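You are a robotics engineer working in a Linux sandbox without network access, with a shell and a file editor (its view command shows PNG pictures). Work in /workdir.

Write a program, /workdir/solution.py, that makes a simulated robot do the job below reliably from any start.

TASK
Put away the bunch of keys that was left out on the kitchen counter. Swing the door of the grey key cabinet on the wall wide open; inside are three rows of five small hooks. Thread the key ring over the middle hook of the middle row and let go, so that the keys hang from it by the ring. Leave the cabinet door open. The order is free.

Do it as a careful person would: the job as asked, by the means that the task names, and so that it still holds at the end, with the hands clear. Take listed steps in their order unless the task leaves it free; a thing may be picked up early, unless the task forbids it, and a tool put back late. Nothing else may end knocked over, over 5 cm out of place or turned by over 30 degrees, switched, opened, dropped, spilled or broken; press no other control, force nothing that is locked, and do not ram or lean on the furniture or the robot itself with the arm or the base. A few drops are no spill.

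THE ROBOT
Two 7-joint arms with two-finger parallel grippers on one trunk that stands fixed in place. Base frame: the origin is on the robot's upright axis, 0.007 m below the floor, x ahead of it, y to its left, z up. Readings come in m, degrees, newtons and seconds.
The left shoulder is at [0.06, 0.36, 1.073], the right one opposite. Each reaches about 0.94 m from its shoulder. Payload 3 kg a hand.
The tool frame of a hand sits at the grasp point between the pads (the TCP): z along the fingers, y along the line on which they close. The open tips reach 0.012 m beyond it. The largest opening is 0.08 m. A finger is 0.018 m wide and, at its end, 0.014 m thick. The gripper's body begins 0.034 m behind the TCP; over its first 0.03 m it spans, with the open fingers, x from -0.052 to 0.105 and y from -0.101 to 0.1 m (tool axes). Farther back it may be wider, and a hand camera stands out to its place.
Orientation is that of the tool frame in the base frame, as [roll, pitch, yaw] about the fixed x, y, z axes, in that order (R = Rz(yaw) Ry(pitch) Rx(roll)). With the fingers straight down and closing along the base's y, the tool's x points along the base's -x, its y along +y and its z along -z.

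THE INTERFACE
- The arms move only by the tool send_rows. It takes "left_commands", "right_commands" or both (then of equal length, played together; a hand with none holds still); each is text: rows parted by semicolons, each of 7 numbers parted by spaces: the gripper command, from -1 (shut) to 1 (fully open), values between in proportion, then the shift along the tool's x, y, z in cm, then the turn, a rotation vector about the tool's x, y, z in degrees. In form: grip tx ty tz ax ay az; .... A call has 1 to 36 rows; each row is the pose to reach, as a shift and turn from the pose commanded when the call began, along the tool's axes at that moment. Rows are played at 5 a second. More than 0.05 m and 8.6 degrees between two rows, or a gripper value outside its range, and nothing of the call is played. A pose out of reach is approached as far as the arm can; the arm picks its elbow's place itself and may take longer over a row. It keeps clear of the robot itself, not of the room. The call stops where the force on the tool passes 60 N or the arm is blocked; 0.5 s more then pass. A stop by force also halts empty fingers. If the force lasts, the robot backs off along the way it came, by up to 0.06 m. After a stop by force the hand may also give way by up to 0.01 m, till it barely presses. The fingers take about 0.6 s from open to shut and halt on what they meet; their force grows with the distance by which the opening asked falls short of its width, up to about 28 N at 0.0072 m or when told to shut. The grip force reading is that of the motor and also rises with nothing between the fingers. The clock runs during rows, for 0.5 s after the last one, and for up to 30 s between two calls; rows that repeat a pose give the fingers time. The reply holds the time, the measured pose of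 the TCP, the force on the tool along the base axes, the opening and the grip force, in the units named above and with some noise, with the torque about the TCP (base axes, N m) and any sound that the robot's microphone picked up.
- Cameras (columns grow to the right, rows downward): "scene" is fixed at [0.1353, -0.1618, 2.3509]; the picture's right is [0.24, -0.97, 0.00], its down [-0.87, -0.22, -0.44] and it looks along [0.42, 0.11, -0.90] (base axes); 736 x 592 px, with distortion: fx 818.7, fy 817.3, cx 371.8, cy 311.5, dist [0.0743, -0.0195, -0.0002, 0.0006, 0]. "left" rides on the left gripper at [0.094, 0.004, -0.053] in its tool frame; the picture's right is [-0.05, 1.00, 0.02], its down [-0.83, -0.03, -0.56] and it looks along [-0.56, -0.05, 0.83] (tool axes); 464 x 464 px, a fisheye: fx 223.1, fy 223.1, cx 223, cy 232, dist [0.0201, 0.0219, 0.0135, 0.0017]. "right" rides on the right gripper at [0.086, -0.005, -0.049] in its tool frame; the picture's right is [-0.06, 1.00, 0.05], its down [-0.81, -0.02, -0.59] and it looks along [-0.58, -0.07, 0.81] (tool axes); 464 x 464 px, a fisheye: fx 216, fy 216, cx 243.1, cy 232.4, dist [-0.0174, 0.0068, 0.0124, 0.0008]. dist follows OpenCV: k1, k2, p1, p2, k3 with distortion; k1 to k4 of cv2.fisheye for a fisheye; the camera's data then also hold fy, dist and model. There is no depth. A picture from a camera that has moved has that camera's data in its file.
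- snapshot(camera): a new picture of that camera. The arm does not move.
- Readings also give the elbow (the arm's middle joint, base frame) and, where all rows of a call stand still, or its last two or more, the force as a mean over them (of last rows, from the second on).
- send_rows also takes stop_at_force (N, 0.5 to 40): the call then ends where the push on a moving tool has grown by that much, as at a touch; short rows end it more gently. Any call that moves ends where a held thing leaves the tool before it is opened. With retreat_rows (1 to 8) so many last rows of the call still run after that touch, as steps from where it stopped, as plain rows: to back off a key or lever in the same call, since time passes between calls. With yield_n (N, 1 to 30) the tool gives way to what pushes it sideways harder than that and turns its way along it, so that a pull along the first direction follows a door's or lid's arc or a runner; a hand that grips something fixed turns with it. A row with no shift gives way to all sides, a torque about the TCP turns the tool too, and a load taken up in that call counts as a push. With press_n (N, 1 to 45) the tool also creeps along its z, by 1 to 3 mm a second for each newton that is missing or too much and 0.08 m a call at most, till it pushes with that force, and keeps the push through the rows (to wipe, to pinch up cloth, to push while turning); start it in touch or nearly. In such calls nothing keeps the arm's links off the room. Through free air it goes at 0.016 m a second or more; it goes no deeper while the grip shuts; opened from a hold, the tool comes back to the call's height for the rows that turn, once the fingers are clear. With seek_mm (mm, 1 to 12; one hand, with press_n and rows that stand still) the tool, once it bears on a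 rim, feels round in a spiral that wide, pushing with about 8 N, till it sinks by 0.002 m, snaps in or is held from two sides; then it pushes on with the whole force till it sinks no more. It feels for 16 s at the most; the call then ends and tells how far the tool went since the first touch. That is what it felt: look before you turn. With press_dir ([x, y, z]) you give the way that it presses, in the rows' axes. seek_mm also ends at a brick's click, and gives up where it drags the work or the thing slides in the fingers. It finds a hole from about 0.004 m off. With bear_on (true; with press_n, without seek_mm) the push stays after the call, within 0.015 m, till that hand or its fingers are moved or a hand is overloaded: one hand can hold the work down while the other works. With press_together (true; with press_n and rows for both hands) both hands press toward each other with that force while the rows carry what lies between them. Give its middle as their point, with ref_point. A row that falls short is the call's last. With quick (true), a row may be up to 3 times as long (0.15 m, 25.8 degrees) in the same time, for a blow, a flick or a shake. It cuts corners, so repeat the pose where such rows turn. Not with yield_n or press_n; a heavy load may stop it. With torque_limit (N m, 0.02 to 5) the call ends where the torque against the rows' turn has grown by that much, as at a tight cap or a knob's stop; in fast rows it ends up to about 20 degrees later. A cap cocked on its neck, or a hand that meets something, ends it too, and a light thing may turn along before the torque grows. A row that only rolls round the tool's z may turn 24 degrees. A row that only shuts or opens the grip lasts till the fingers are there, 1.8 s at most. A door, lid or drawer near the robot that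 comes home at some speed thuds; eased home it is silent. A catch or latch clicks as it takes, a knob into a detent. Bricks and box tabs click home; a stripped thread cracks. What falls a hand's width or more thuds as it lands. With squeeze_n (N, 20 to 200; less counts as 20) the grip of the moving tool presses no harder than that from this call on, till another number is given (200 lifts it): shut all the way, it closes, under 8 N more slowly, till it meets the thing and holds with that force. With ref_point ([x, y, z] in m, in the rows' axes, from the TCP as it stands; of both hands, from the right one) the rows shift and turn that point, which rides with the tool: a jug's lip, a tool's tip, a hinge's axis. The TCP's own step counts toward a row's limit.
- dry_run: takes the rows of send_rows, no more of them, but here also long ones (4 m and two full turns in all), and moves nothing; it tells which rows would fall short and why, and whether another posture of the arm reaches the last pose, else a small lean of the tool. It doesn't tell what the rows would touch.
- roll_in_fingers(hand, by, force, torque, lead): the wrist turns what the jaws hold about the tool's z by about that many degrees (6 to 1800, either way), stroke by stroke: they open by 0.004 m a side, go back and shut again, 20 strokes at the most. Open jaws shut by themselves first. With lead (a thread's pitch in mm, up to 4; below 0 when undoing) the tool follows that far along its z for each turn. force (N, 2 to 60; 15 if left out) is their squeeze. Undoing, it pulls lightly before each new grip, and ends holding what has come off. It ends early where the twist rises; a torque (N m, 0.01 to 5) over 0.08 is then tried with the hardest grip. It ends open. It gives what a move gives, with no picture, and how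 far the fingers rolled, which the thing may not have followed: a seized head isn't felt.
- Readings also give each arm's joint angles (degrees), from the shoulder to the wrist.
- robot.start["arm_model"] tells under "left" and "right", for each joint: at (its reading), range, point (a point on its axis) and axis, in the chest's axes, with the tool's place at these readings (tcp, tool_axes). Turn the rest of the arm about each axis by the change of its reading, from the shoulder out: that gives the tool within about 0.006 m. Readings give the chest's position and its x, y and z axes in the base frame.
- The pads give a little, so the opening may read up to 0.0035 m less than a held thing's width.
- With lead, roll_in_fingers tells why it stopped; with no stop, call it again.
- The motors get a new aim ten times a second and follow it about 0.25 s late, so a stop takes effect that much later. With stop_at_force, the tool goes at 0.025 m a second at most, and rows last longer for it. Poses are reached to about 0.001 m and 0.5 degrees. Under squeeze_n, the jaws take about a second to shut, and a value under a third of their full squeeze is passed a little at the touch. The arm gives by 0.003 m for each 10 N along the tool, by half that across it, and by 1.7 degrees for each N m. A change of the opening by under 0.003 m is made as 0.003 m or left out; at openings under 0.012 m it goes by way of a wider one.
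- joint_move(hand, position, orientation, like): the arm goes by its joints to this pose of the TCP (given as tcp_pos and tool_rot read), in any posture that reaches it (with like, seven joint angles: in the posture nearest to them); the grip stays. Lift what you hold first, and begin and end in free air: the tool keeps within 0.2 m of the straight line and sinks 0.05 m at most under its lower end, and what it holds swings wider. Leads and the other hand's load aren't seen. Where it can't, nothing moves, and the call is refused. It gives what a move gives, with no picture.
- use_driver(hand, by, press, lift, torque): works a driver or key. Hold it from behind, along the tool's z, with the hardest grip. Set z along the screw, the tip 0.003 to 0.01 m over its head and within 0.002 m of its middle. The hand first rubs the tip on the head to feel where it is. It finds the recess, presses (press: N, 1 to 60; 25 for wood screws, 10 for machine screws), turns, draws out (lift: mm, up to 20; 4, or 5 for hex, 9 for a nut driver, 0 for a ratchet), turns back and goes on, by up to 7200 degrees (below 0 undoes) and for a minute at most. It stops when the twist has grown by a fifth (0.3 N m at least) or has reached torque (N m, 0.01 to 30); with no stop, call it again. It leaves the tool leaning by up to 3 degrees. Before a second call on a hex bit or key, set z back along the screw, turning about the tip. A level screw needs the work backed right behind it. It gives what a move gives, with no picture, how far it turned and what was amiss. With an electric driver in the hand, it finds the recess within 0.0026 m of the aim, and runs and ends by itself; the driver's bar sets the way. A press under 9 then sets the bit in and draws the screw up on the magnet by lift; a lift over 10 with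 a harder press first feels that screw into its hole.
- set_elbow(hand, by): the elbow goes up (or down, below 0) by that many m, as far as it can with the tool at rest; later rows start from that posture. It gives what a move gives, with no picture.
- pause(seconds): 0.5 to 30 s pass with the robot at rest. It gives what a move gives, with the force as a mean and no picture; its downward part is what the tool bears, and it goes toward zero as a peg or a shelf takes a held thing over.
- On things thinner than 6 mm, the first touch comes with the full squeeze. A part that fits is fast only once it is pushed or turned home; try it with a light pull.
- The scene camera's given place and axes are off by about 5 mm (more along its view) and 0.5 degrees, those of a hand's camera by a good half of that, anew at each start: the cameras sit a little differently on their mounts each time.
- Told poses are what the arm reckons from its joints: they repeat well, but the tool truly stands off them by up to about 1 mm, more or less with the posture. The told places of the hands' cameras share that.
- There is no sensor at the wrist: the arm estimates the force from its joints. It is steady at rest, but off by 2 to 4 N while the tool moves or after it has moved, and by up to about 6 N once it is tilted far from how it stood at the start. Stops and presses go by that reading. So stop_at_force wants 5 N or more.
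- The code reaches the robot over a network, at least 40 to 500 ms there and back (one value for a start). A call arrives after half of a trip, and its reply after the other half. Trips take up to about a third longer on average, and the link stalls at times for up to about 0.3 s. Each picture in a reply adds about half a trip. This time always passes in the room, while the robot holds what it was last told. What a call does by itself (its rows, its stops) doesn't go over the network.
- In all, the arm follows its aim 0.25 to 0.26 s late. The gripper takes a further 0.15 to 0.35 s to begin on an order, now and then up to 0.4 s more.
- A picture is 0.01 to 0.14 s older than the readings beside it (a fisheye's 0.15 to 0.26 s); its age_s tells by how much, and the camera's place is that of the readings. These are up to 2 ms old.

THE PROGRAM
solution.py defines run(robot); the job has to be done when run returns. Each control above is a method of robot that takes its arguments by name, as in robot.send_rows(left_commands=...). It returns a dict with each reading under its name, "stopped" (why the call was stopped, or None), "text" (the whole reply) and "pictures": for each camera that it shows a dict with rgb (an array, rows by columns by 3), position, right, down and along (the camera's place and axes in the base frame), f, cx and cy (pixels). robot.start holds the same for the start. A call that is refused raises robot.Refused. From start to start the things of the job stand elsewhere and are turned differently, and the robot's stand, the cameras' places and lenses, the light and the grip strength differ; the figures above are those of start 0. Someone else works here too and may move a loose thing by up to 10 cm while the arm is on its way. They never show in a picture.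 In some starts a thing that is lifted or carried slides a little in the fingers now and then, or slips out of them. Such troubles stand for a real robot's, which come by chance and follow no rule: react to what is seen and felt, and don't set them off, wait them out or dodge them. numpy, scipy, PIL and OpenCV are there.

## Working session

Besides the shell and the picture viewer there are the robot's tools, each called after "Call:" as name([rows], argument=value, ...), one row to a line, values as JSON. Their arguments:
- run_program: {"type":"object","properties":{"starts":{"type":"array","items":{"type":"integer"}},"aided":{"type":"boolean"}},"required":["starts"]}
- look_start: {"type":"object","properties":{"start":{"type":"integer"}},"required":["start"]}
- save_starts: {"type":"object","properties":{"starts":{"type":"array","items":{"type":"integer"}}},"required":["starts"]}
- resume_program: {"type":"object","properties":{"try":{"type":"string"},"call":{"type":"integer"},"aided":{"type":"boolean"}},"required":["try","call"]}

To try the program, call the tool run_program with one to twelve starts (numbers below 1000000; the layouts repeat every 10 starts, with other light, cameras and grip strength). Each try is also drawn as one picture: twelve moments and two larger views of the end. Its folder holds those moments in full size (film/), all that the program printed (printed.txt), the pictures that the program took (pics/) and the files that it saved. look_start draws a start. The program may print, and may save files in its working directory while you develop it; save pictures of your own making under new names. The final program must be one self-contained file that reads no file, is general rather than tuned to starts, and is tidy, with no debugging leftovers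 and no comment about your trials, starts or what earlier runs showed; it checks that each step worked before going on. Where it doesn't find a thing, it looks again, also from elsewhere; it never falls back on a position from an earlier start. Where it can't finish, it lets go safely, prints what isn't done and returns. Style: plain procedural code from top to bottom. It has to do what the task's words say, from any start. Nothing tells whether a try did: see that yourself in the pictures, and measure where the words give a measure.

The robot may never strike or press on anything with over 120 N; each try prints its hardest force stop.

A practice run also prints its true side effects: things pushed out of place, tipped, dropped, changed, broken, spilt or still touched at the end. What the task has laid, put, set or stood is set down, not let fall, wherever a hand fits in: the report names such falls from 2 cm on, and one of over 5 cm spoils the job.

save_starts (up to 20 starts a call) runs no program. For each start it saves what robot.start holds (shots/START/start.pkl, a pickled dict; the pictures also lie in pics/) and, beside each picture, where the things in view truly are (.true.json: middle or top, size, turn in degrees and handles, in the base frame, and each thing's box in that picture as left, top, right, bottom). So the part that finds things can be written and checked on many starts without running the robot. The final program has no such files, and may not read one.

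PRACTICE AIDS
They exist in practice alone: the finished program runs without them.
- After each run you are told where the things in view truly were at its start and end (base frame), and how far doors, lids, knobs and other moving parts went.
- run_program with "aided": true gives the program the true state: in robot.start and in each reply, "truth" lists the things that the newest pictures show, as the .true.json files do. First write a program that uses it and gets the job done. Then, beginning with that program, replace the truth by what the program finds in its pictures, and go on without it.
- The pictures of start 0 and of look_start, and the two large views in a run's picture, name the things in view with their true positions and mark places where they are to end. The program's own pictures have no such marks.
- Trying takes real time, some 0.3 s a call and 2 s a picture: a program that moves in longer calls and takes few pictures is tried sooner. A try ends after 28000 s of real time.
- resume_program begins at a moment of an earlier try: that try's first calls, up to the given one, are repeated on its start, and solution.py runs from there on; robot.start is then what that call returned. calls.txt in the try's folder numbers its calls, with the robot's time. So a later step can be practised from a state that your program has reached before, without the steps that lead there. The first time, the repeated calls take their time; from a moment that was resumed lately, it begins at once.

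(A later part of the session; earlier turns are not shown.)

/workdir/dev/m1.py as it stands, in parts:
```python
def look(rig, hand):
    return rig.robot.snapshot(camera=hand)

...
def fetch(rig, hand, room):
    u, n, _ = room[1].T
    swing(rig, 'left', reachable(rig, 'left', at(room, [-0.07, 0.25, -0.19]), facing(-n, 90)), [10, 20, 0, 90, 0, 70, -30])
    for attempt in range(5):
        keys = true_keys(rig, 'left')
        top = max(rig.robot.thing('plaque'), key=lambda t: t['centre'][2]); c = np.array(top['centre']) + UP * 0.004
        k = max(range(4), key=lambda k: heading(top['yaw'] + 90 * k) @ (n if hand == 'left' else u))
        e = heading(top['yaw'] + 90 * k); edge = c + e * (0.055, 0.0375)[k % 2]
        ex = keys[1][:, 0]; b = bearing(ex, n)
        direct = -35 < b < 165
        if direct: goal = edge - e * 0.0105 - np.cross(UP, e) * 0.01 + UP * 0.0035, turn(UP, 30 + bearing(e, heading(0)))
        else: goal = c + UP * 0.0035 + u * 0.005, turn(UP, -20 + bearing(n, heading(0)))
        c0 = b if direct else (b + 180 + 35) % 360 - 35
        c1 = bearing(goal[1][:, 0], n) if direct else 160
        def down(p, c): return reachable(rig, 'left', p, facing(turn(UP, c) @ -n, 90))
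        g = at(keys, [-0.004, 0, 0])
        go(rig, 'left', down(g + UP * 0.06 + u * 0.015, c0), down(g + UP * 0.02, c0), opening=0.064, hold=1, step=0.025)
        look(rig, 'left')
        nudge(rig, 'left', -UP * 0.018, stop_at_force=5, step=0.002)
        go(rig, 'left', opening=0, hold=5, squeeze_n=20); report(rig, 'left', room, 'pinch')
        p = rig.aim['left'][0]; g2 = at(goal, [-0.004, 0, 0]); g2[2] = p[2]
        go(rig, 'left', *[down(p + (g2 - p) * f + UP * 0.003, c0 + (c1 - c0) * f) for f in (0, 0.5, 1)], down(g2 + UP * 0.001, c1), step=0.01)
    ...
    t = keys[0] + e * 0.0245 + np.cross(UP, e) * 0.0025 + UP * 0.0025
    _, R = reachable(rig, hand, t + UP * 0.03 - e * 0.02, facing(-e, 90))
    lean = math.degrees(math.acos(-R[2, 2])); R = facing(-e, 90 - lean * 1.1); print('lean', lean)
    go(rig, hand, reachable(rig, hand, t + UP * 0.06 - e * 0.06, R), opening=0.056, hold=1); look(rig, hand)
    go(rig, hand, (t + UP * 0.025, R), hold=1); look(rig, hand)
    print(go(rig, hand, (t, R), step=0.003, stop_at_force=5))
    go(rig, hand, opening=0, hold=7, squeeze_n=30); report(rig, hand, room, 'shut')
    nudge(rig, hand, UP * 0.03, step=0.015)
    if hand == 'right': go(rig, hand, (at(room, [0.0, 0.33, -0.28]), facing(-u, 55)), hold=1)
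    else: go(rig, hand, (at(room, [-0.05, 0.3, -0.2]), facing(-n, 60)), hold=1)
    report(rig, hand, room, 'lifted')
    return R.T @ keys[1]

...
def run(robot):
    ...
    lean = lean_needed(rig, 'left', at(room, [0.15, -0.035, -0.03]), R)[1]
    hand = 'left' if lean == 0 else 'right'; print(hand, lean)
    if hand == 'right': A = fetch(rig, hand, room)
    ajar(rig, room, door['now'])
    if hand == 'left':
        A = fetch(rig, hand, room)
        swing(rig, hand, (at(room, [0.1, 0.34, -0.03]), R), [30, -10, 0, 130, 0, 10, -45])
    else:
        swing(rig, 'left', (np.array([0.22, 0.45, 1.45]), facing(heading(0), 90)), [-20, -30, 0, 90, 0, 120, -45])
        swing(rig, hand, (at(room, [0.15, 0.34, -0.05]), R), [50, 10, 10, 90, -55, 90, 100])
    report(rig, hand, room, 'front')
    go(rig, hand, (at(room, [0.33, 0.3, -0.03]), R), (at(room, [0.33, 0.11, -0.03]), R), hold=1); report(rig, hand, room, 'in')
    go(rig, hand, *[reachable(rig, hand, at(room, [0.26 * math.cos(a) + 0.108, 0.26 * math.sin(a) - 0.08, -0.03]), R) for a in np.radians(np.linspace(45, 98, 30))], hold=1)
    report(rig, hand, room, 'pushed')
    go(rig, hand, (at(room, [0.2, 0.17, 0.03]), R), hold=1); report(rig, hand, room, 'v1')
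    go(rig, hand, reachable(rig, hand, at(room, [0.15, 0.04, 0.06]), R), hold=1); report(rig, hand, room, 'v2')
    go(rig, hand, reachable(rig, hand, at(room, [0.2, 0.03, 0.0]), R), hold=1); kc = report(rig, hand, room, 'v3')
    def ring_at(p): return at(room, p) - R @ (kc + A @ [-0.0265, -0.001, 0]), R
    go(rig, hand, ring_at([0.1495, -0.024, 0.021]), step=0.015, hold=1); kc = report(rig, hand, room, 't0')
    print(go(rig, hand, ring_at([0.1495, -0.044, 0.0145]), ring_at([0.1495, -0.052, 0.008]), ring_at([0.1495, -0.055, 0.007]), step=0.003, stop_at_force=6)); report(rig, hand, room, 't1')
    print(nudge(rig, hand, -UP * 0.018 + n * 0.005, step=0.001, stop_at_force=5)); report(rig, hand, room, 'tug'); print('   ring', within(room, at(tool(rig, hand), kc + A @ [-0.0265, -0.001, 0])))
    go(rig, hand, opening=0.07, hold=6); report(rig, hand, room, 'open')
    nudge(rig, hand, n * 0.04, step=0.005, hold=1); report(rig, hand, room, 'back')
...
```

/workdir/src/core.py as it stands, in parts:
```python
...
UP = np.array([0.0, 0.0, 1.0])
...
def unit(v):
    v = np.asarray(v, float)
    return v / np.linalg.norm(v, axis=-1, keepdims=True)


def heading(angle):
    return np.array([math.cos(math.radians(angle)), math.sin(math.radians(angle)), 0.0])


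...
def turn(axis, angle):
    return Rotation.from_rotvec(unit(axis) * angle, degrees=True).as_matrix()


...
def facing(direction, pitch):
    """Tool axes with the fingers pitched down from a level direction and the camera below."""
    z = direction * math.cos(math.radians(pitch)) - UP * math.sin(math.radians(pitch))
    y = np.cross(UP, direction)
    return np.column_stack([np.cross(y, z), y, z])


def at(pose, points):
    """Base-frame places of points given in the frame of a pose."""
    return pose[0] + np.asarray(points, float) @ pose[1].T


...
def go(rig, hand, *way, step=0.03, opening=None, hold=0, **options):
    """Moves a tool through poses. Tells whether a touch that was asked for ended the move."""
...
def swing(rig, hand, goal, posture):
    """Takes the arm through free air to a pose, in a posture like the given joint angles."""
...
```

```bash
cd /workdir && tail -22 runs/020_start4/log.txt | cut -c1-170
```

```text
19 snap 9 fetch/report
20 send_rows fetch left t 38.3 p [0.6956, 0.1031, 0.9537] F [-0.5, -0.1, 0.8] o 0.0498 19.6 q [39, 32, -20, 93, 12, 57, 96] 
21 send_rows fetch left t 40.3 p [0.6955, 0.103, 0.9534] F [-0.8, -0.1, 0.9] o 0.0638 0.0 q [39, 32, -20, 93, 12, 57, 96] 
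22 send_rows fetch left t 41.8 p [0.6955, 0.1034, 0.9923] F [0.1, 0.6, -2.1] o 0.0638 0.0 q [39, 29, -20, 91, 11, 61, 97] 
23 snap 10 fetch/report
24 send_rows fetch left t 45.6 p [0.645, 0.1653, 1.0725] F [2.8, -0.2, -2.3] o 0.0638 0.2 q [30, 12, -13, 103, 3, 65, 25] 
25 joint_move fetch left t 48.3 p [0.2498, 0.3601, 1.4501] F [1.2, 1.5, -0.7] o 0.0638 0.0 q [-25, -44, 8, 96, 7, 128, -15] 
26 joint_move fetch right t 51.4 p [0.5416, -0.0105, 1.1558] F [-1.0, -1.6, -0.9] o 0.0797 0.0 q [34, -5, 2, 118, 2, 47, -4] 
27 snap 11 fetch/true_keys
28 send_rows fetch right t 55.1 p [0.719, 0.1251, 1.0074] F [-0.6, -1.5, -0.8] o 0.0557 0.2 q [35, 52, 3, 52, -3, 65, -14] 
29 snap 12 fetch
30 send_rows fetch right t 57.4 p [0.6824, 0.0788, 0.9724] F [0.0, 0.8, -0.9] o 0.0557 0.2 q [33, 46, 3, 65, -2, 69, -15] 
31 snap 13 fetch
32 send_rows fetch right t 60.6 p [0.6816, 0.0788, 0.9474] F [-0.8, 0.3, -0.7] o 0.0557 0.0 q [33, 47, 3, 66, -2, 66, -15] 
33 send_rows fetch right t 63.7 p [0.6816, 0.0788, 0.9473] F [-0.7, 0.2, -0.8] o 0.0354 30.2 q [33, 47, 3, 66, -2, 66, -15] 
34 snap 14 fetch/report
35 send_rows fetch right t 66.0 p [0.6813, 0.0787, 0.9773] F [0.2, 0.3, -2.6] o 0.0354 30.1 q [33, 45, 3, 65, -2, 70, -15] 
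36 send_rows fetch right t 68.4 p [0.6007, 0.0759, 1.0269] F [0.4, -1.1, 0.3] o 0.0354 29.9 q [37, 17, 2, 117, -1, 11, 1] 
37 snap 15 fetch/report
38 joint_move ajar left t 72.8 p [0.5532, -0.1681, 1.3459] F [5.1, 2.5, 1.0] o 0.0638 0.1 q [69, 6, -23, 95, 12, 26, -12] 
39 snap 16 ajar
40 send_rows ajar left t 77.0 p [0.5591, -0.2084, 1.3206] F [4.6, 4.6, 0.7] o 0.0798 0.0 q [-4, 22, 62, 89, -34, 28, 18] 
```

View /workdir/runs/020_start4/film.png

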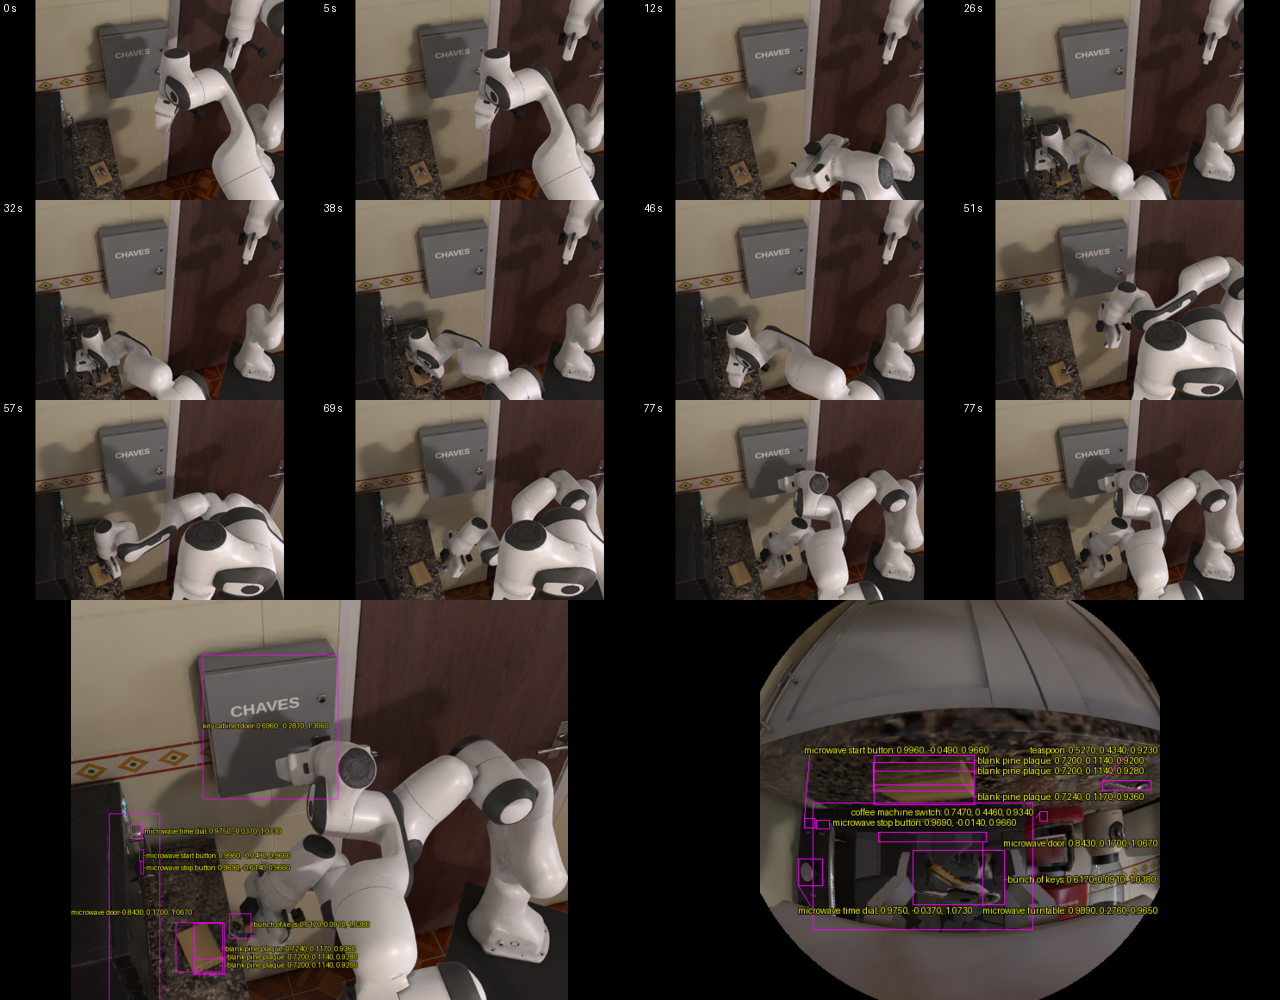

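```bash
cd /workdir && python3 - <<'E'
s=open('dev/m1.py').read()
s=s.replace("direct = -35 < b < 165","direct = -55 < b < 135").replace("u * 0.005, turn(UP, -20","u * 0.015, turn(UP, -48").replace("(b + 180 + 35) % 360 - 35","(b + 180 + 55) % 360 - 55").replace("else 160","else 132")
s=s.replace("go(rig, hand, (at(room, [0.0, 0.33, -0.28]), facing(-u, 55)), hold=1)","go(rig, hand, (at(room, [0.0, 0.3, -0.25]), facing(-u, 60)), (at(room, [0.3, 0.33, 0]), facing(-u, 40)), (at(room, [0.5, 0.17, 0.12]), facing(unit(-u - n), 30)), (at(room, [0.65, 0.06, 0.12]), facing(-n, 30)), hold=1)")
a=s.index("    else:\n        swing(rig, 'left', (np.array([0.22, 0.45"); b=s.index("    go(rig, hand, (at(room, [0.2, 0.17, 0.03])")
s=s[:a]+"""    go(rig, 'left', (at(room, [0.33, 0.3, -0.0]), R), hold=1); look(rig, 'left')
    go(rig, 'left', (at(room, [0.33, 0.11, -0.0]), R), hold=1)
    go(rig, 'left', *[(at(room, [0.26 * math.cos(a) + 0.108, 0.26 * math.sin(a) - 0.08, -0.0]), R) for a in np.radians(np.linspace(45, 98, 30))], hold=1)
    go(rig, 'left', (at(room, [0.2, 0.3, 0.03]), R), hold=1); look(rig, 'left')
    if hand == 'right':
        go(rig, 'left', (at(room, [0.2, 0.42, 0.1]), facing(-n, 55)))
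        swing(rig, 'left', (np.array([0.22, 0.45, 1.45]), facing(heading(0), 90)), [-20, -30, 0, 90, 0, 120, -45])
        go(rig, hand, (at(room, [0.4, 0.1, 0.08]), R))
"""+s[b:]
open('dev/m1.py','w').write(s)
E
cat src/core.py dev/m1.py dev/proxy.py > solution.py; grep -v snap runs/020_start1/log.txt | sed 's/F \[[^]]*\]//; s/send_rows//' | cut -c1-140
```

```text
1   right t 2.7 p [0.2199, -0.3599, 1.4502]  o 0.0799 0.2 q [17, -47, -5, 97, -4, 130, 11] 
3   right t 5.0 p [0.2199, -0.3599, 1.4502]  o 0.03 0.1 q [17, -47, -5, 97, -4, 130, 11] 
5   right t 7.2 p [0.2199, -0.3599, 1.4502]  o 0.0799 0.0 q [17, -47, -5, 97, -4, 130, 11] 
7   left t 9.9 p [0.38, 0.2007, 1.3804]  o 0.0799 0.0 q [34, -62, -3, 146, -27, 40, 28] 
9   left t 12.0 p [0.3796, 0.2001, 1.3801]  o 0.0297 0.1 q [34, -62, -3, 146, -27, 40, 28] 
11   left t 14.2 p [0.3796, 0.2002, 1.3801]  o 0.0799 0.1 q [34, -62, -3, 146, -27, 40, 28] 
13 joint_move ajar left t 16.6 p [0.5543, -0.0575, 1.3378]  o 0.0799 0.0 q [21, -9, 18, 112, 18, 23, -18] 
15  ajar left t 18.4 p [0.5841, -0.1763, 1.262]  o 0.0799 0.0 q [27, 12, 20, 100, -12, 15, 9] 
17  ajar left t 20.7 p [0.6118, -0.2042, 1.2617]  o 0.0799 0.1 q [29, 19, 18, 89, -16, 18, 11] 
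18  ajar left t 24.1 p [0.6116, -0.2043, 1.2619]  o 0.0343 23.1 q [29, 19, 19, 89, -15, 18, 10] 
19  ajar left t 28.4 p [0.5595, 0.0046, 1.2619]  o 0.0343 22.9 q [-15, -3, 37, 106, 59, 69, -93] 
20  ajar left t 30.6 p [0.5598, 0.0055, 1.2619]  o 0.0799 0.0 q [-15, -2, 37, 105, 59, 70, -93] 
21  ajar left t 31.8 p [0.5642, 0.0648, 1.2617]  o 0.0799 0.0 q [-18, -6, 32, 108, 60, 76, -96] 
23  ajar left t 34.2 p [0.4973, 0.155, 1.3277]  o 0.0799 0.0 q [-24, -44, 30, 130, 62, 58, -59] 
25 joint_move fetch left t 36.8 p [0.683, 0.1824, 1.1083]  o 0.0799 0.0 q [12, 17, 4, 91, -1, 73, -29] 
27  fetch left t 39.2 p [0.6722, 0.2481, 0.9541]  o 0.064 0.0 q [10, 20, 1, 110, 0, 50, -19] 
29  fetch left t 41.7 p [0.6724, 0.248, 0.9439]  o 0.064 0.1 q [10, 21, 1, 110, 0, 49, -19] stopped in row 9 (left hand): the force on the t
30  fetch left t 43.9 p [0.6723, 0.248, 0.9441]  o 0.0497 17.0 q [10, 21, 1, 110, 0, 49, -19] 
32  fetch left t 46.1 p [0.6416, 0.2896, 0.9445]  o 0.0497 17.5 q [9, 15, -2, 119, 1, 46, -7] 
33  fetch left t 47.7 p [0.6426, 0.2902, 0.9446]  o 0.0637 0.1 q [9, 15, -2, 118, 1, 46, -7] 
34  fetch left t 48.9 p [0.6417, 0.2908, 0.9837]  o 0.0637 0.1 q [9, 12, -2, 117, 1, 51, -7] 
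37  fetch left t 50.8 p [0.6629, 0.2658, 0.9969]  o 0.0567 0.1 q [8, 15, 2, 110, 0, 55, -34] 
39  fetch left t 52.3 p [0.619, 0.3061, 0.9619]  o 0.0567 0.0 q [5, 10, 0, 123, 0, 47, -38] 
41  fetch left t 54.7 p [0.6188, 0.3065, 0.9371]  o 0.0567 0.0 q [5, 12, 0, 124, 0, 44, -38] 
42  fetch left t 57.3 p [0.6189, 0.3066, 0.9371]  o 0.0354 29.2 q [5, 12, 0, 124, 0, 44, -38] 
44  fetch left t 58.5 p [0.6191, 0.3069, 0.9668]  o 0.0354 29.0 q [5, 10, 0, 123, 0, 48, -38] 
45  fetch left t 60.5 p [0.6327, 0.2051, 1.0981]  o 0.0354 28.2 q [8, -4, 5, 127, 29, 34, -53] 
47 joint_move  left t 62.5 p [0.4981, 0.1266, 1.2682]  o 0.0354 28.8 q [48, -36, -17, 147, 23, 11, -37] 
49   left t 66.9 p [0.4969, -0.1983, 1.2687]  o 0.0354 28.9 q [-14, 10, 66, 107, -52, 13, 46] 
51   left t 74.0 p [0.6333, 0.0314, 1.2682]  o 0.0354 28.3 q [-63, 33, 99, 116, -48, 13, 16] 
53   left t 75.8 p [0.5467, -0.0645, 1.3288]  o 0.0354 28.9 q [-67, 24, 114, 114, -46, 19, 28] 
55   left t 77.7 p [0.6745, -0.1217, 1.358]  o 0.0354 29.4 q [-14, 32, 68, 79, -41, 29, 14] 
57   left t 79.1 p [0.6455, -0.1641, 1.2982]  o 0.0354 29.0 q [-8, 31, 62, 86, -49, 22, 25] 
59   left t 80.8 p [0.6902, -0.1605, 1.2789]  o 0.0354 28.5 q [-4, 37, 59, 78, -50, 23, 21] 
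61   left t 84.2 p [0.7116, -0.1822, 1.2645]  o 0.0354 29.3 q [3, 43, 55, 69, -51, 24, 19] 
63   left t 86.0 p [0.7107, -0.1815, 1.2632]  o 0.0354 29.2 q [3, 43, 55, 70, -51, 24, 19] stopped in row 5 (left hand): the force on the to
65   left t 88.2 p [0.711, -0.1826, 1.2633]  o 0.0705 0.0 q [3, 43, 55, 70, -51, 24, 19] 
67   left t 90.9 p [0.6825, -0.1541, 1.2628]  o 0.0705 0.0 q [-6, 35, 57, 83, -50, 19, 23] 
69   left t 92.4 p [0.6459, -0.1223, 1.3182]  o 0.0705 0.0 q [-19, 26, 68, 91, -41, 21, 19] 
71   left t 94.2 p [0.5119, -0.0581, 1.3283]  o 0.0705 0.1 q [-78, 25, 126, 119, -48, 19, 32] 
```

Call:
run_program(starts=[4,9,13,8], aided=true)

```text
start 4: the program ran to its end; ended at 159 s after 79 calls; force stops 0; side effects: none; picture: runs/021_start4/film.png
truly, at the start (base frame, m): key cabinet door middle [0.696, -0.281, 1.306], turned to 0.0 degrees (shut 0.0, open 105.0); bunch of keys middle [0.724, 0.113, 0.944], turned 124.0 degrees; middle third key hook top [0.727, -0.318, 1.315], turned -141.0 degrees
truly, at the end (base frame, m): key cabinet door middle [0.733, -0.051, 1.306], turned to 101.5 degrees (shut 0.0, open 105.0); bunch of keys middle [0.727, -0.32, 1.283], turned 114.0 degrees; middle third key hook top [0.727, -0.318, 1.315], turned -141.0 degrees
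truly, parts that move: key cabinet door turns from 0 (shut) to 105 (open) degrees: 0 at the start, 0 to 101.5 on the way, 101.5 at the end; microwave door turns from 0 (shut) to 100 (open) degrees: 0 at the start, 0 to 0 on the way, 0 at the end; microwave time dial turns from 0 (shut) to 330 (open) degrees: -0 at the start, -0 to -0 on the way, -0 at the end; microwave stop button slides from 0 (shut) to 2 (open) mm: -0 at the start, -0 to -0 on the way, -0 at the end; microwave start button slides from 0 (shut) to 2 (open) mm: -0 at the start, -0 to -0 on the way, -0 at the end; microwave turntable turns from 0 (shut) to 90 (open) degrees: 0 at the start, 0 to 0 on the way, 0 at the end; coffee machine switch turns from -7 (shut) to 7 (open) degrees: -7 at the start, -7 to -7 on the way, -7 at the end; right counter cupboard door turns from 0 (shut) to 94 (open) degrees: 0 at the start, 0 to 0 on the way, 0 at the end
right 59
pinch 31.2 o 0.0496 in tool [ 4.  -0.9  8.4] room [-118.3  281.2 -362. ] 0 err [-0.1  0.   0.2] [0. 0. 0.] F [0.4, -0.3, 1.0]
laid 40.6 o 0.0636 in tool [ 4.3 -0.7 48.3] room [ -89.2  288.1 -362. ] 0 err [-0.1  0.3  0.1] [-0.3 -0.2  0.1] F [1.1, 0.0, -1.4]
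lean 0.0
False
shut 62.7 o 0.0353 in tool [-24.7   1.8   2.6] room [ -89.2  288.1 -362. ] 0 err [-0.6  0.3  0.1] [ 0.2 -0.1 -0. ] F [-0.1, -0.1, -0.2]
lifted 74.2 o 0.0353 in tool [-24.2   1.7   3.2] room [647.4  44.3 140. ] 60 err [ 1.1 -0.1  0.7] [ 0.1 -0.2  0.3] F [-0.2, 0.5, -0.7]
v1 132.1 o 0.0353 in tool [-23.8   1.9   3.1] room [197.6 154.8  49. ] 60 err [ 0.7 -0.1  0. ] [-0.2 -0.3  0.1] F [-0.6, -0.8, -0.3]
v2 134.9 o 0.0353 in tool [-23.9   2.1   2.9] room [147.6  24.3  79. ] 60 err [ 0.9 -0.7 -0.2] [-0.2 -0.2  0.1] F [-0.5, 0.1, -0.1]
v3 137.3 o 0.0353 in tool [-24.5   2.    3. ] room [197.8  14.8  20. ] 60 err [ 0.4 -0.2  0.3] [ 0.  -0.1  0. ] F [0.1, 0.4, -0.4]
t0 139.9 o 0.0353 in tool [-24.4   2.5   2.9] room [162.8 -13.6   1. ] 60 err [ 0.8 -0.5 -0.4] [ 0.1 -0.1  0. ] F [-0.6, -0.4, 0.2]
False
t1 144.2 o 0.0353 in tool [-24.3   1.6   2.9] room [163.9 -43.5 -13. ] 60 err [ 0.3  0.5 -0.5] [ 0.  -0.1  0. ] F [-1.9, 0.0, -1.4]
True
tug 146.5 o 0.0353 in tool [-25.    2.2   3.2] room [163.2 -44.2 -13. ] 60 err [0. 0. 0.] [0. 0. 0.] F [-1.0, -0.5, -0.8]
   ring [ 0.1488 -0.0548  0.006 ]
open 149.6 o 0.0703 in tool [-22.8  15.   19.4] room [150.4 -57.1 -23. ] 87 err [0. 0. 0.] [-0.1  0.  -0. ] F [-0.9, -0.8, -1.1]
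back 152.9 o 0.0703 in tool [-42.5  15.7  53.7] room [150.4 -57.1 -23. ] 87 err [-0.2 -0.8  0.2] [-0.1  0.  -0. ] F [-0.5, 1.0, -0.4]
c1 155.2 o 0.0703 in tool [-21.2  20.3 123.1] room [150.4 -57.1 -23. ] 87 err [-0.6 -0.4  0.4] [ 0.  -0.1  0. ] F [-0.7, 0.0, -1.2]
c2 157.9 o 0.0703 in tool [-82.4  69.5 249.5] room [150.4 -57.1 -23. ] 87 err [-0.4 -0.1  0.3] [ 0.1 -0.   0. ] F [-0.5, -0.6, -0.9]
cpu 0

start 9: the program ran to its end; ended at 45 s after 26 calls; force stops 1, the hardest at 358 N; side effects: key box door1 is still touched; picture: runs/021_start9/film.png
truly, at the start (base frame, m): key cabinet door middle [0.706, -0.168, 1.307], turned to 20.4 degrees (shut 0.0, open 105.0); bunch of keys middle [0.818, 0.085, 0.945], turned 118.0 degrees; middle third key hook top [0.768, -0.248, 1.316], turned -139.0 degrees
truly, at the end (base frame, m): key cabinet door middle [0.705, -0.166, 1.307], turned to 21.0 degrees (shut 0.0, open 105.0); bunch of keys middle [0.778, 0.111, 0.945], turned -160.0 degrees
truly, parts that move: key cabinet door turns from 0 (shut) to 105 (open) degrees: 20.4 at the start, 20.4 to 21 on the way, 21 at the end; microwave door turns from 0 (shut) to 100 (open) degrees: 0 at the start, 0 to 0 on the way, 0 at the end; microwave time dial turns from 0 (shut) to 330 (open) degrees: -0 at the start, -0 to -0 on the way, -0 at the end; microwave turntable turns from 0 (shut) to 90 (open) degrees: 0 at the start, 0 to 0 on the way, 0 at the end; coffee machine switch turns from -7 (shut) to 7 (open) degrees: -7 at the start, -7 to -7 on the way, -7 at the end; microwave start button slides from 0 (shut) to 2 (open) mm: -0 at the start, -0 to -0 on the way, -0 at the end; right counter cupboard door turns from 0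 (shut) to 94 (open) degrees: 0 at the start, 0 to 0 on the way, 0 at the end; microwave stop button slides from 0 (shut) to 2 (open) mm: -0 at the start, -0 to -0 on the way, -0 at the end
right 59
pinch 28.3 o 0.0222 in tool [-7.9 11.3 13.1] room [-116.5  147.9 -363. ] 6 err [0.4 0.2 0.1] [ 0.5  0.  -0.1] F [2.0, -2.4, -0.5]
laid 36.7 o 0.0636 in tool [-8.6 30.2 49.9] room [ -94.9  208.1 -362. ] 0 err [-0.1 -0.3 -0.4] [ 0.4  0.3 -0.2] F [1.6, -2.3, -0.8]
TROUBLE the right hand was stopped (right hand): the force on the tool passed its limit at 358 N (the readings are from after the stop); the commanded pose is now the measured one
cpu 0

start 13: the program ran to its end; ended at 63 s after 37 calls; force stops 0; side effects: none; picture: runs/021_start13/film.png
truly, at the start (base frame, m): key cabinet door middle [0.699, -0.066, 1.294], turned to 19.4 degrees (shut 0.0, open 105.0); bunch of keys middle [0.659, 0.288, 0.931], turned -64.0 degrees
truly, at the end (base frame, m): key cabinet door middle [0.672, 0.008, 1.294], turned to 49.8 degrees (shut 0.0, open 105.0); bunch of keys middle [0.649, 0.278, 0.931], turned 93.0 degrees; middle third key hook top [0.772, -0.132, 1.303], turned -129.0 degrees; blank pine plaque middle [0.659, 0.29, 0.924], turned -58.0 degrees; blank pine plaque middle [0.66, 0.29, 0.916], turned -58.0 degrees; blank pine plaque middle [0.659, 0.29, 0.908], turned 122.0 degrees; microwave door middle [0.78, 0.37, 1.055], turned to 0.0 degrees (shut 0.0, open 100.0); microwave stop button middle [0.943, 0.217, 0.953], slid to -0.0 (shut 0.0, open 0.002); microwave time dial middle [0.954, 0.197, 1.061], turned to -0.0 degrees (shut 0.0, open 330.0); microwave start button middle [0.977, 0.19, 0.953], slid to -0.0 (shut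 0.0, open 0.002); microwave turntable middle [0.9, 0.505, 0.953], turned to 0.0 degrees (shut 0.0, open 90.0); teaspoon middle [0.412, 0.513, 0.911], turned 180.0 degrees; coffee jug middle [0.616, 0.698, 1.01], turned -128.0 degrees
truly, parts that move: key cabinet door turns from 0 (shut) to 105 (open) degrees: 19.4 at the start, 19.4 to 49.8 on the way, 49.8 at the end; microwave door turns from 0 (shut) to 100 (open) degrees: 0 at the start, 0 to 0 on the way, 0 at the end; microwave time dial turns from 0 (shut) to 330 (open) degrees: -0 at the start, -0 to -0 on the way, -0 at the end; microwave stop button slides from 0 (shut) to 2 (open) mm: -0 at the start, -0 to -0 on the way, -0 at the end; microwave start button slides from 0 (shut) to 2 (open) mm: -0 at the start, -0 to -0 on the way, -0 at the end; microwave turntable turns from 0 (shut) to 90 (open) degrees: 0 at the start, 0 to 0 on the way, 0 at the end; coffee machine switch turns from -7 (shut) to 7 (open) degrees: -7 at the start, -7 to -7 on the way, -7 at the end; right counter cupboard door turns from 0 (shut) to 94 (open) degrees: 0 at the start, 0 to 0 on the way, 0 at the end
left 0
pinch 49.3 o 0.0496 in tool [-3.7  0.7  9.4] room [-109.6  293.4 -363. ] 0 err [-0.1  0.   0.2] [0. 0. 0.] F [-1.0, 1.0, 1.1]
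laid 58.5 o 0.0636 in tool [-3.4  0.4 48.5] room [ -94.9  295.8 -363. ] 0 err [-0.5  0.5 -0.7] [-0.3 -0.1 -0. ] F [0.7, 1.4, -2.6]
TROUBLE the left hand fell short of its goal
cpu 0

start 8: the program ran to its end; ended at 100 s after 74 calls; force stops 0; side effects: none; picture: runs/021_start8/film.png
truly, at the start (base frame, m): key cabinet door middle [0.627, 0.384, 1.307], turned to 18.4 degrees (shut 0.0, open 105.0); bunch of keys middle [0.534, 0.64, 0.945], turned -174.0 degrees; middle third key hook top [0.722, 0.376, 1.316], turned -92.0 degrees
truly, at the end (base frame, m): key cabinet door middle [0.526, 0.556, 1.307], turned to 101.3 degrees (shut 0.0, open 105.0); bunch of keys middle [0.724, 0.375, 1.285], turned 176.0 degrees; middle third key hook top [0.722, 0.376, 1.316], turned -92.0 degrees
truly, parts that move: key cabinet door turns from 0 (shut) to 105 (open) degrees: 18.4 at the start, 18.4 to 101.3 on the way, 101.3 at the end; microwave door turns from 0 (shut) to 100 (open) degrees: 0 at the start, 0 to 0 on the way, 0 at the end; microwave time dial turns from 0 (shut) to 330 (open) degrees: -0 at the start, -0 to -0 on the way, -0 at the end; microwave stop button slides from 0 (shut) to 2 (open) mm: -0 at the start, -0 to -0 on the way, -0 at the end; microwave start button slides from 0 (shut) to 2 (open) mm: -0 at the start, -0 to -0 on the way, -0 at the end; microwave turntable turns from 0 (shut) to 90 (open) degrees: 0 at the start, 0 to 0 on the way, 0 at the end; coffee machine switch turns from -7 (shut) to 7 (open) degrees: -7 at the start, -7 to -7 on the way, -7 at the end; right counter cupboard door turns from 0 (shut) to 94 (open) degrees: 0 at the start, 0 to 0 on the way, 0 at the end
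left 0
pinch 45.7 o 0.0498 in tool [ 4.1 -0.8  8.9] room [-106.8  143.  -363. ] 0 err [-0.1 -0.1  0.1] [0. 0. 0.] F [-0.8, -0.4, 0.6]
laid 50.8 o 0.0638 in tool [ 4.7 -0.7 48.7] room [-105.1  190.  -363. ] 0 err [-0.6 -0.9 -0.1] [0.  0.3 0.3] F [1.3, -2.2, -0.4]
lean 0.0
False
shut 59.6 o 0.0357 in tool [-25.5   3.4   2.4] room [-105.2  189.  -363. ] 0 err [ 0.1 -1.  -0.2] [-0.   0.2 -0. ] F [1.2, -0.8, 0.1]
lifted 62.9 o 0.0357 in tool [-25.    2.6   2.5] room [ -50.9  278.  -190. ] 30 err [-0.9 -1.6 -0.4] [ 0.2  0.1 -0.2] F [0.5, -1.3, -2.0]
REFUSED  joint_move it found no way there; nothing moved
v1 80.8 o 0.0355 in tool [-25.1   2.7   2.7] room [198.8 154.8  50. ] 60 err [ 0.3 -1.4 -0.5] [ 0.2  0.2 -0.1] F [-0.1, -1.3, -2.1]
v2 82.8 o 0.0355 in tool [-25.2   2.9   2.6] room [148.   25.6  80. ] 60 err [-0.4 -1.  -0.6] [ 0.2  0.2 -0. ] F [0.5, -1.8, -0.7]
v3 84.3 o 0.0355 in tool [-24.8   3.1   2.1] room [197.7  15.8  20. ] 60 err [-0.  -0.8 -0.5] [ 0.1  0.1 -0.1] F [0.9, -0.5, -1.6]
t0 86.0 o 0.0355 in tool [-24.9   3.2   2.4] room [164.6 -13.    1. ] 60 err [-0.  -1.  -0.5] [ 0.1  0.2 -0.1] F [0.4, -0.8, -0.8]
False
t1 89.4 o 0.0355 in tool [-25.    2.8   2.9] room [164.5 -44.  -13. ] 60 err [-0.1 -0.6 -0.5] [ 0.2  0.2 -0. ] F [0.1, -1.7, -1.2]
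True
tug 91.0 o 0.0355 in tool [-24.6   3.    2.4] room [164.6 -42.  -14. ] 61 err [0. 0. 0.] [0. 0. 0.] F [0.8, -1.4, -0.3]
   ring [ 0.1504 -0.0534  0.0057]
open 93.5 o 0.0696 in tool [-23.4  24.7  18.4] room [143.  -56.3 -23. ] 87 err [ 1.  -0.2  0. ] [0. 0. 0.] F [0.9, -1.4, -0.7]
back 96.3 o 0.0696 in tool [-43.7  17.2  53.5] room [150.  -56.5 -23. ] 87 err [ 0.7  0.1 -0.2] [0. 0. 0.] F [2.7, -0.9, 0.5]
c1 97.8 o 0.0696 in tool [-20.4  19.5 121.4] room [150.  -56.5 -23. ] 87 err [ 1.1 -0.  -0.4] [ 0.2  0.2 -0.1] F [1.0, -0.8, -0.3]
c2 99.7 o 0.0696 in tool [-82.6  69.7 248.1] room [150.  -56.5 -23. ] 87 err [0.5 0.2 0.2] [-0.  -0.1  0.1] F [2.2, -1.0, -1.1]
cpu 0
```

```bash
cd /workdir && cat > dev/lg <<'E'
#!/bin/bash
grep -v ' snap ' /workdir/runs/$1/log.txt | sed 's/F \[[^]]*\]//; s/send_rows//; s/, /,/g' | cut -c1-${3:-135} | sed -n "${2:-1,999}p"
E
chmod +x dev/lg; dev/lg 021_start9 7,99; echo; dev/lg 021_start13 14,99; echo; dev/lg 021_start4 21,99
```

```text
13 joint_move fetch left t 19.5 p [0.7318,0.1255,1.1169]  o 0.08 0.1 q [18,30,1,69,-1,81,-29] 
15  fetch left t 22.3 p [0.8192,0.082,0.9645]  o 0.064 0.0 q [18,56,4,50,-3,69,-41] 
17  fetch left t 25.2 p [0.8187,0.0819,0.9555]  o 0.064 0.1 q [18,56,4,51,-3,68,-41] stopped in row 9 (left hand): the force on the too
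18  fetch left t 28.3 p [0.8191,0.0821,0.9556]  o 0.0222 17.6 q [18,56,4,51,-3,67,-41] 
20  fetch left t 33.5 p [0.7969,0.0863,0.9574]  o 0.0222 17.7 q [27,56,-12,50,10,75,71] 
21  fetch left t 35.4 p [0.7965,0.0863,0.9567]  o 0.0636 0.0 q [27,56,-12,50,10,75,71] 
22  fetch left t 36.7 p [0.7965,0.0861,0.9951]  o 0.0636 0.1 q [26,54,-12,48,10,78,71] 
24  fetch left t 39.2 p [0.7449,0.1463,1.0758]  o 0.0636 0.0 q [23,32,-8,73,4,76,26] 
25 joint_move fetch left t 42.2 p [0.2499,0.3601,1.4502]  o 0.0636 0.1 q [-25,-44,8,96,7,128,-15] 
26 joint_move fetch right t 44.4 p [0.516,-0.1357,1.3181]  o 0.0796 0.1 q [28,-14,-1,101,-1,82,2] stopped (right hand): the force on th

23  ajar left t 38.4 p [0.4893,0.1814,1.3244]  o 0.08 0.1 q [23,-40,-2,137,21,36,-29] 
25 joint_move fetch left t 41.0 p [0.6694,0.2302,1.1044]  o 0.08 0.0 q [16,12,-4,98,1,70,-27] 
27  fetch left t 43.8 p [0.6576,0.2911,0.9505]  o 0.0632 0.1 q [10,17,-3,114,1,48,-58] 
29  fetch left t 46.7 p [0.6578,0.291,0.9402]  o 0.0632 0.3 q [10,18,-3,115,1,47,-58] stopped in row 9 (left hand): the force on the to
30  fetch left t 49.3 p [0.6577,0.291,0.9404]  o 0.0496 17.6 q [10,18,-3,115,1,47,-58] 
32  fetch left t 55.5 p [0.6493,0.2746,0.9407]  o 0.0496 17.3 q [29,18,-22,116,9,47,95] 
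33  fetch left t 57.2 p [0.6493,0.2746,0.9408]  o 0.0636 0.2 q [29,18,-22,116,9,47,96] 
34  fetch left t 58.5 p [0.6494,0.2747,0.9795]  o 0.0636 0.1 q [30,15,-22,115,7,52,97] 
37  fetch left t 62.6 p [0.6456,0.2705,0.9819]  o 0.0636 0.1 q [72,98,-109,109,92,111,118] 

35  fetch right t 64.8 p [0.682,0.0788,0.9769]  o 0.0353 30.2 q [33,46,3,64,-2,71,-15] 
36  fetch right t 73.1 p [0.2662,-0.5437,1.4267]  o 0.0353 30.3 q [-29,-72,-2,142,-24,55,23] 
37  fetch right t 74.2 p [0.2662,-0.5435,1.4267]  o 0.0353 29.3 q [-29,-72,-2,142,-23,55,23] 
39 joint_move ajar left t 78.5 p [0.5539,-0.1682,1.3457]  o 0.0636 0.0 q [69,6,-23,95,12,25,-13] 
41  ajar left t 81.3 p [0.5688,-0.2898,1.2697]  o 0.0796 0.1 q [67,27,-19,76,15,23,-8] 
43  ajar left t 84.7 p [0.5942,-0.3204,1.27]  o 0.0796 0.1 q [63,38,-18,59,16,30,-6] 
44  ajar left t 88.4 p [0.5952,-0.3194,1.2704]  o 0.0343 20.0 q [63,38,-18,60,16,30,-7] 
45  ajar left t 93.2 p [0.5648,-0.1081,1.2706]  o 0.0343 20.4 q [32,11,0,89,56,68,-87] 
46  ajar left t 96.7 p [0.5647,-0.1085,1.2704]  o 0.08 0.0 q [32,11,0,89,56,68,-87] 
47  ajar left t 98.2 p [0.5752,-0.0484,1.2702]  o 0.08 0.1 q [28,7,-2,94,57,72,-90] 
49  ajar left t 101.5 p [0.5181,0.0483,1.3361]  o 0.08 0.1 q [21,-24,9,122,33,36,-38] 
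51   left t 105.3 p [0.3616,-0.1563,1.3065]  o 0.08 0.0 q [14,-23,43,127,23,11,-7] 
53   left t 109.0 p [0.4818,-0.3039,1.3065]  o 0.08 0.0 q [-82,-24,133,87,24,18,-7] 
54   left t 116.3 p [0.6394,-0.0882,1.3056]  o 0.08 0.1 q [-103,-10,138,97,49,22,-48] 
55   left t 118.6 p [0.4628,-0.0741,1.3368]  o 0.08 0.0 q [-100,22,149,125,-21,14,11] 
57   left t 121.1 p [0.3878,0.0197,1.406]  o 0.08 0.1 q [-90,36,152,111,-24,67,13] 
58 joint_move  left t 126.5 p [0.2198,0.4505,1.45]  o 0.08 0.2 q [-31,-44,1,96,0,128,-31] 
59   right t 129.3 p [0.4347,-0.3549,1.3862]  o 0.0353 30.1 q [-34,-59,30,133,-15,56,49] 
60   right t 132.1 p [0.5463,-0.1748,1.336]  o 0.0353 29.8 q [-51,-46,62,111,-13,64,67] 
62   right t 134.9 p [0.6672,-0.245,1.3658]  o 0.0353 30.3 q [-78,-35,77,94,-16,59,63] 
64   right t 137.3 p [0.6341,-0.2837,1.3063]  o 0.0353 30.3 q [-65,-39,66,113,-17,48,66] 
66   right t 139.9 p [0.6788,-0.2841,1.2874]  o 0.0353 29.2 q [-77,-36,76,108,-19,46,68] 
68   right t 144.2 p [0.6975,-0.3076,1.2734]  o 0.0353 29.5 q [-83,-35,80,107,-19,43,68] 
70   right t 146.5 p [0.6976,-0.3075,1.273]  o 0.0353 30.3 q [-83,-35,80,107,-19,43,68] stopped in row 4 (right hand): the force on the
72   right t 149.6 p [0.6976,-0.3075,1.273]  o 0.0703 0.1 q [-83,-35,80,107,-19,43,68] 
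74   right t 152.9 p [0.6722,-0.2772,1.2732]  o 0.0703 0.1 q [-75,-38,76,110,-18,46,70] 
76   right t 155.2 p [0.6375,-0.2417,1.3264]  o 0.0703 0.1 q [-67,-38,70,106,-17,54,66] 
78   right t 157.9 p [0.5108,-0.1641,1.3363]  o 0.0703 0.0 q [-45,-50,58,114,-12,66,67] 
```

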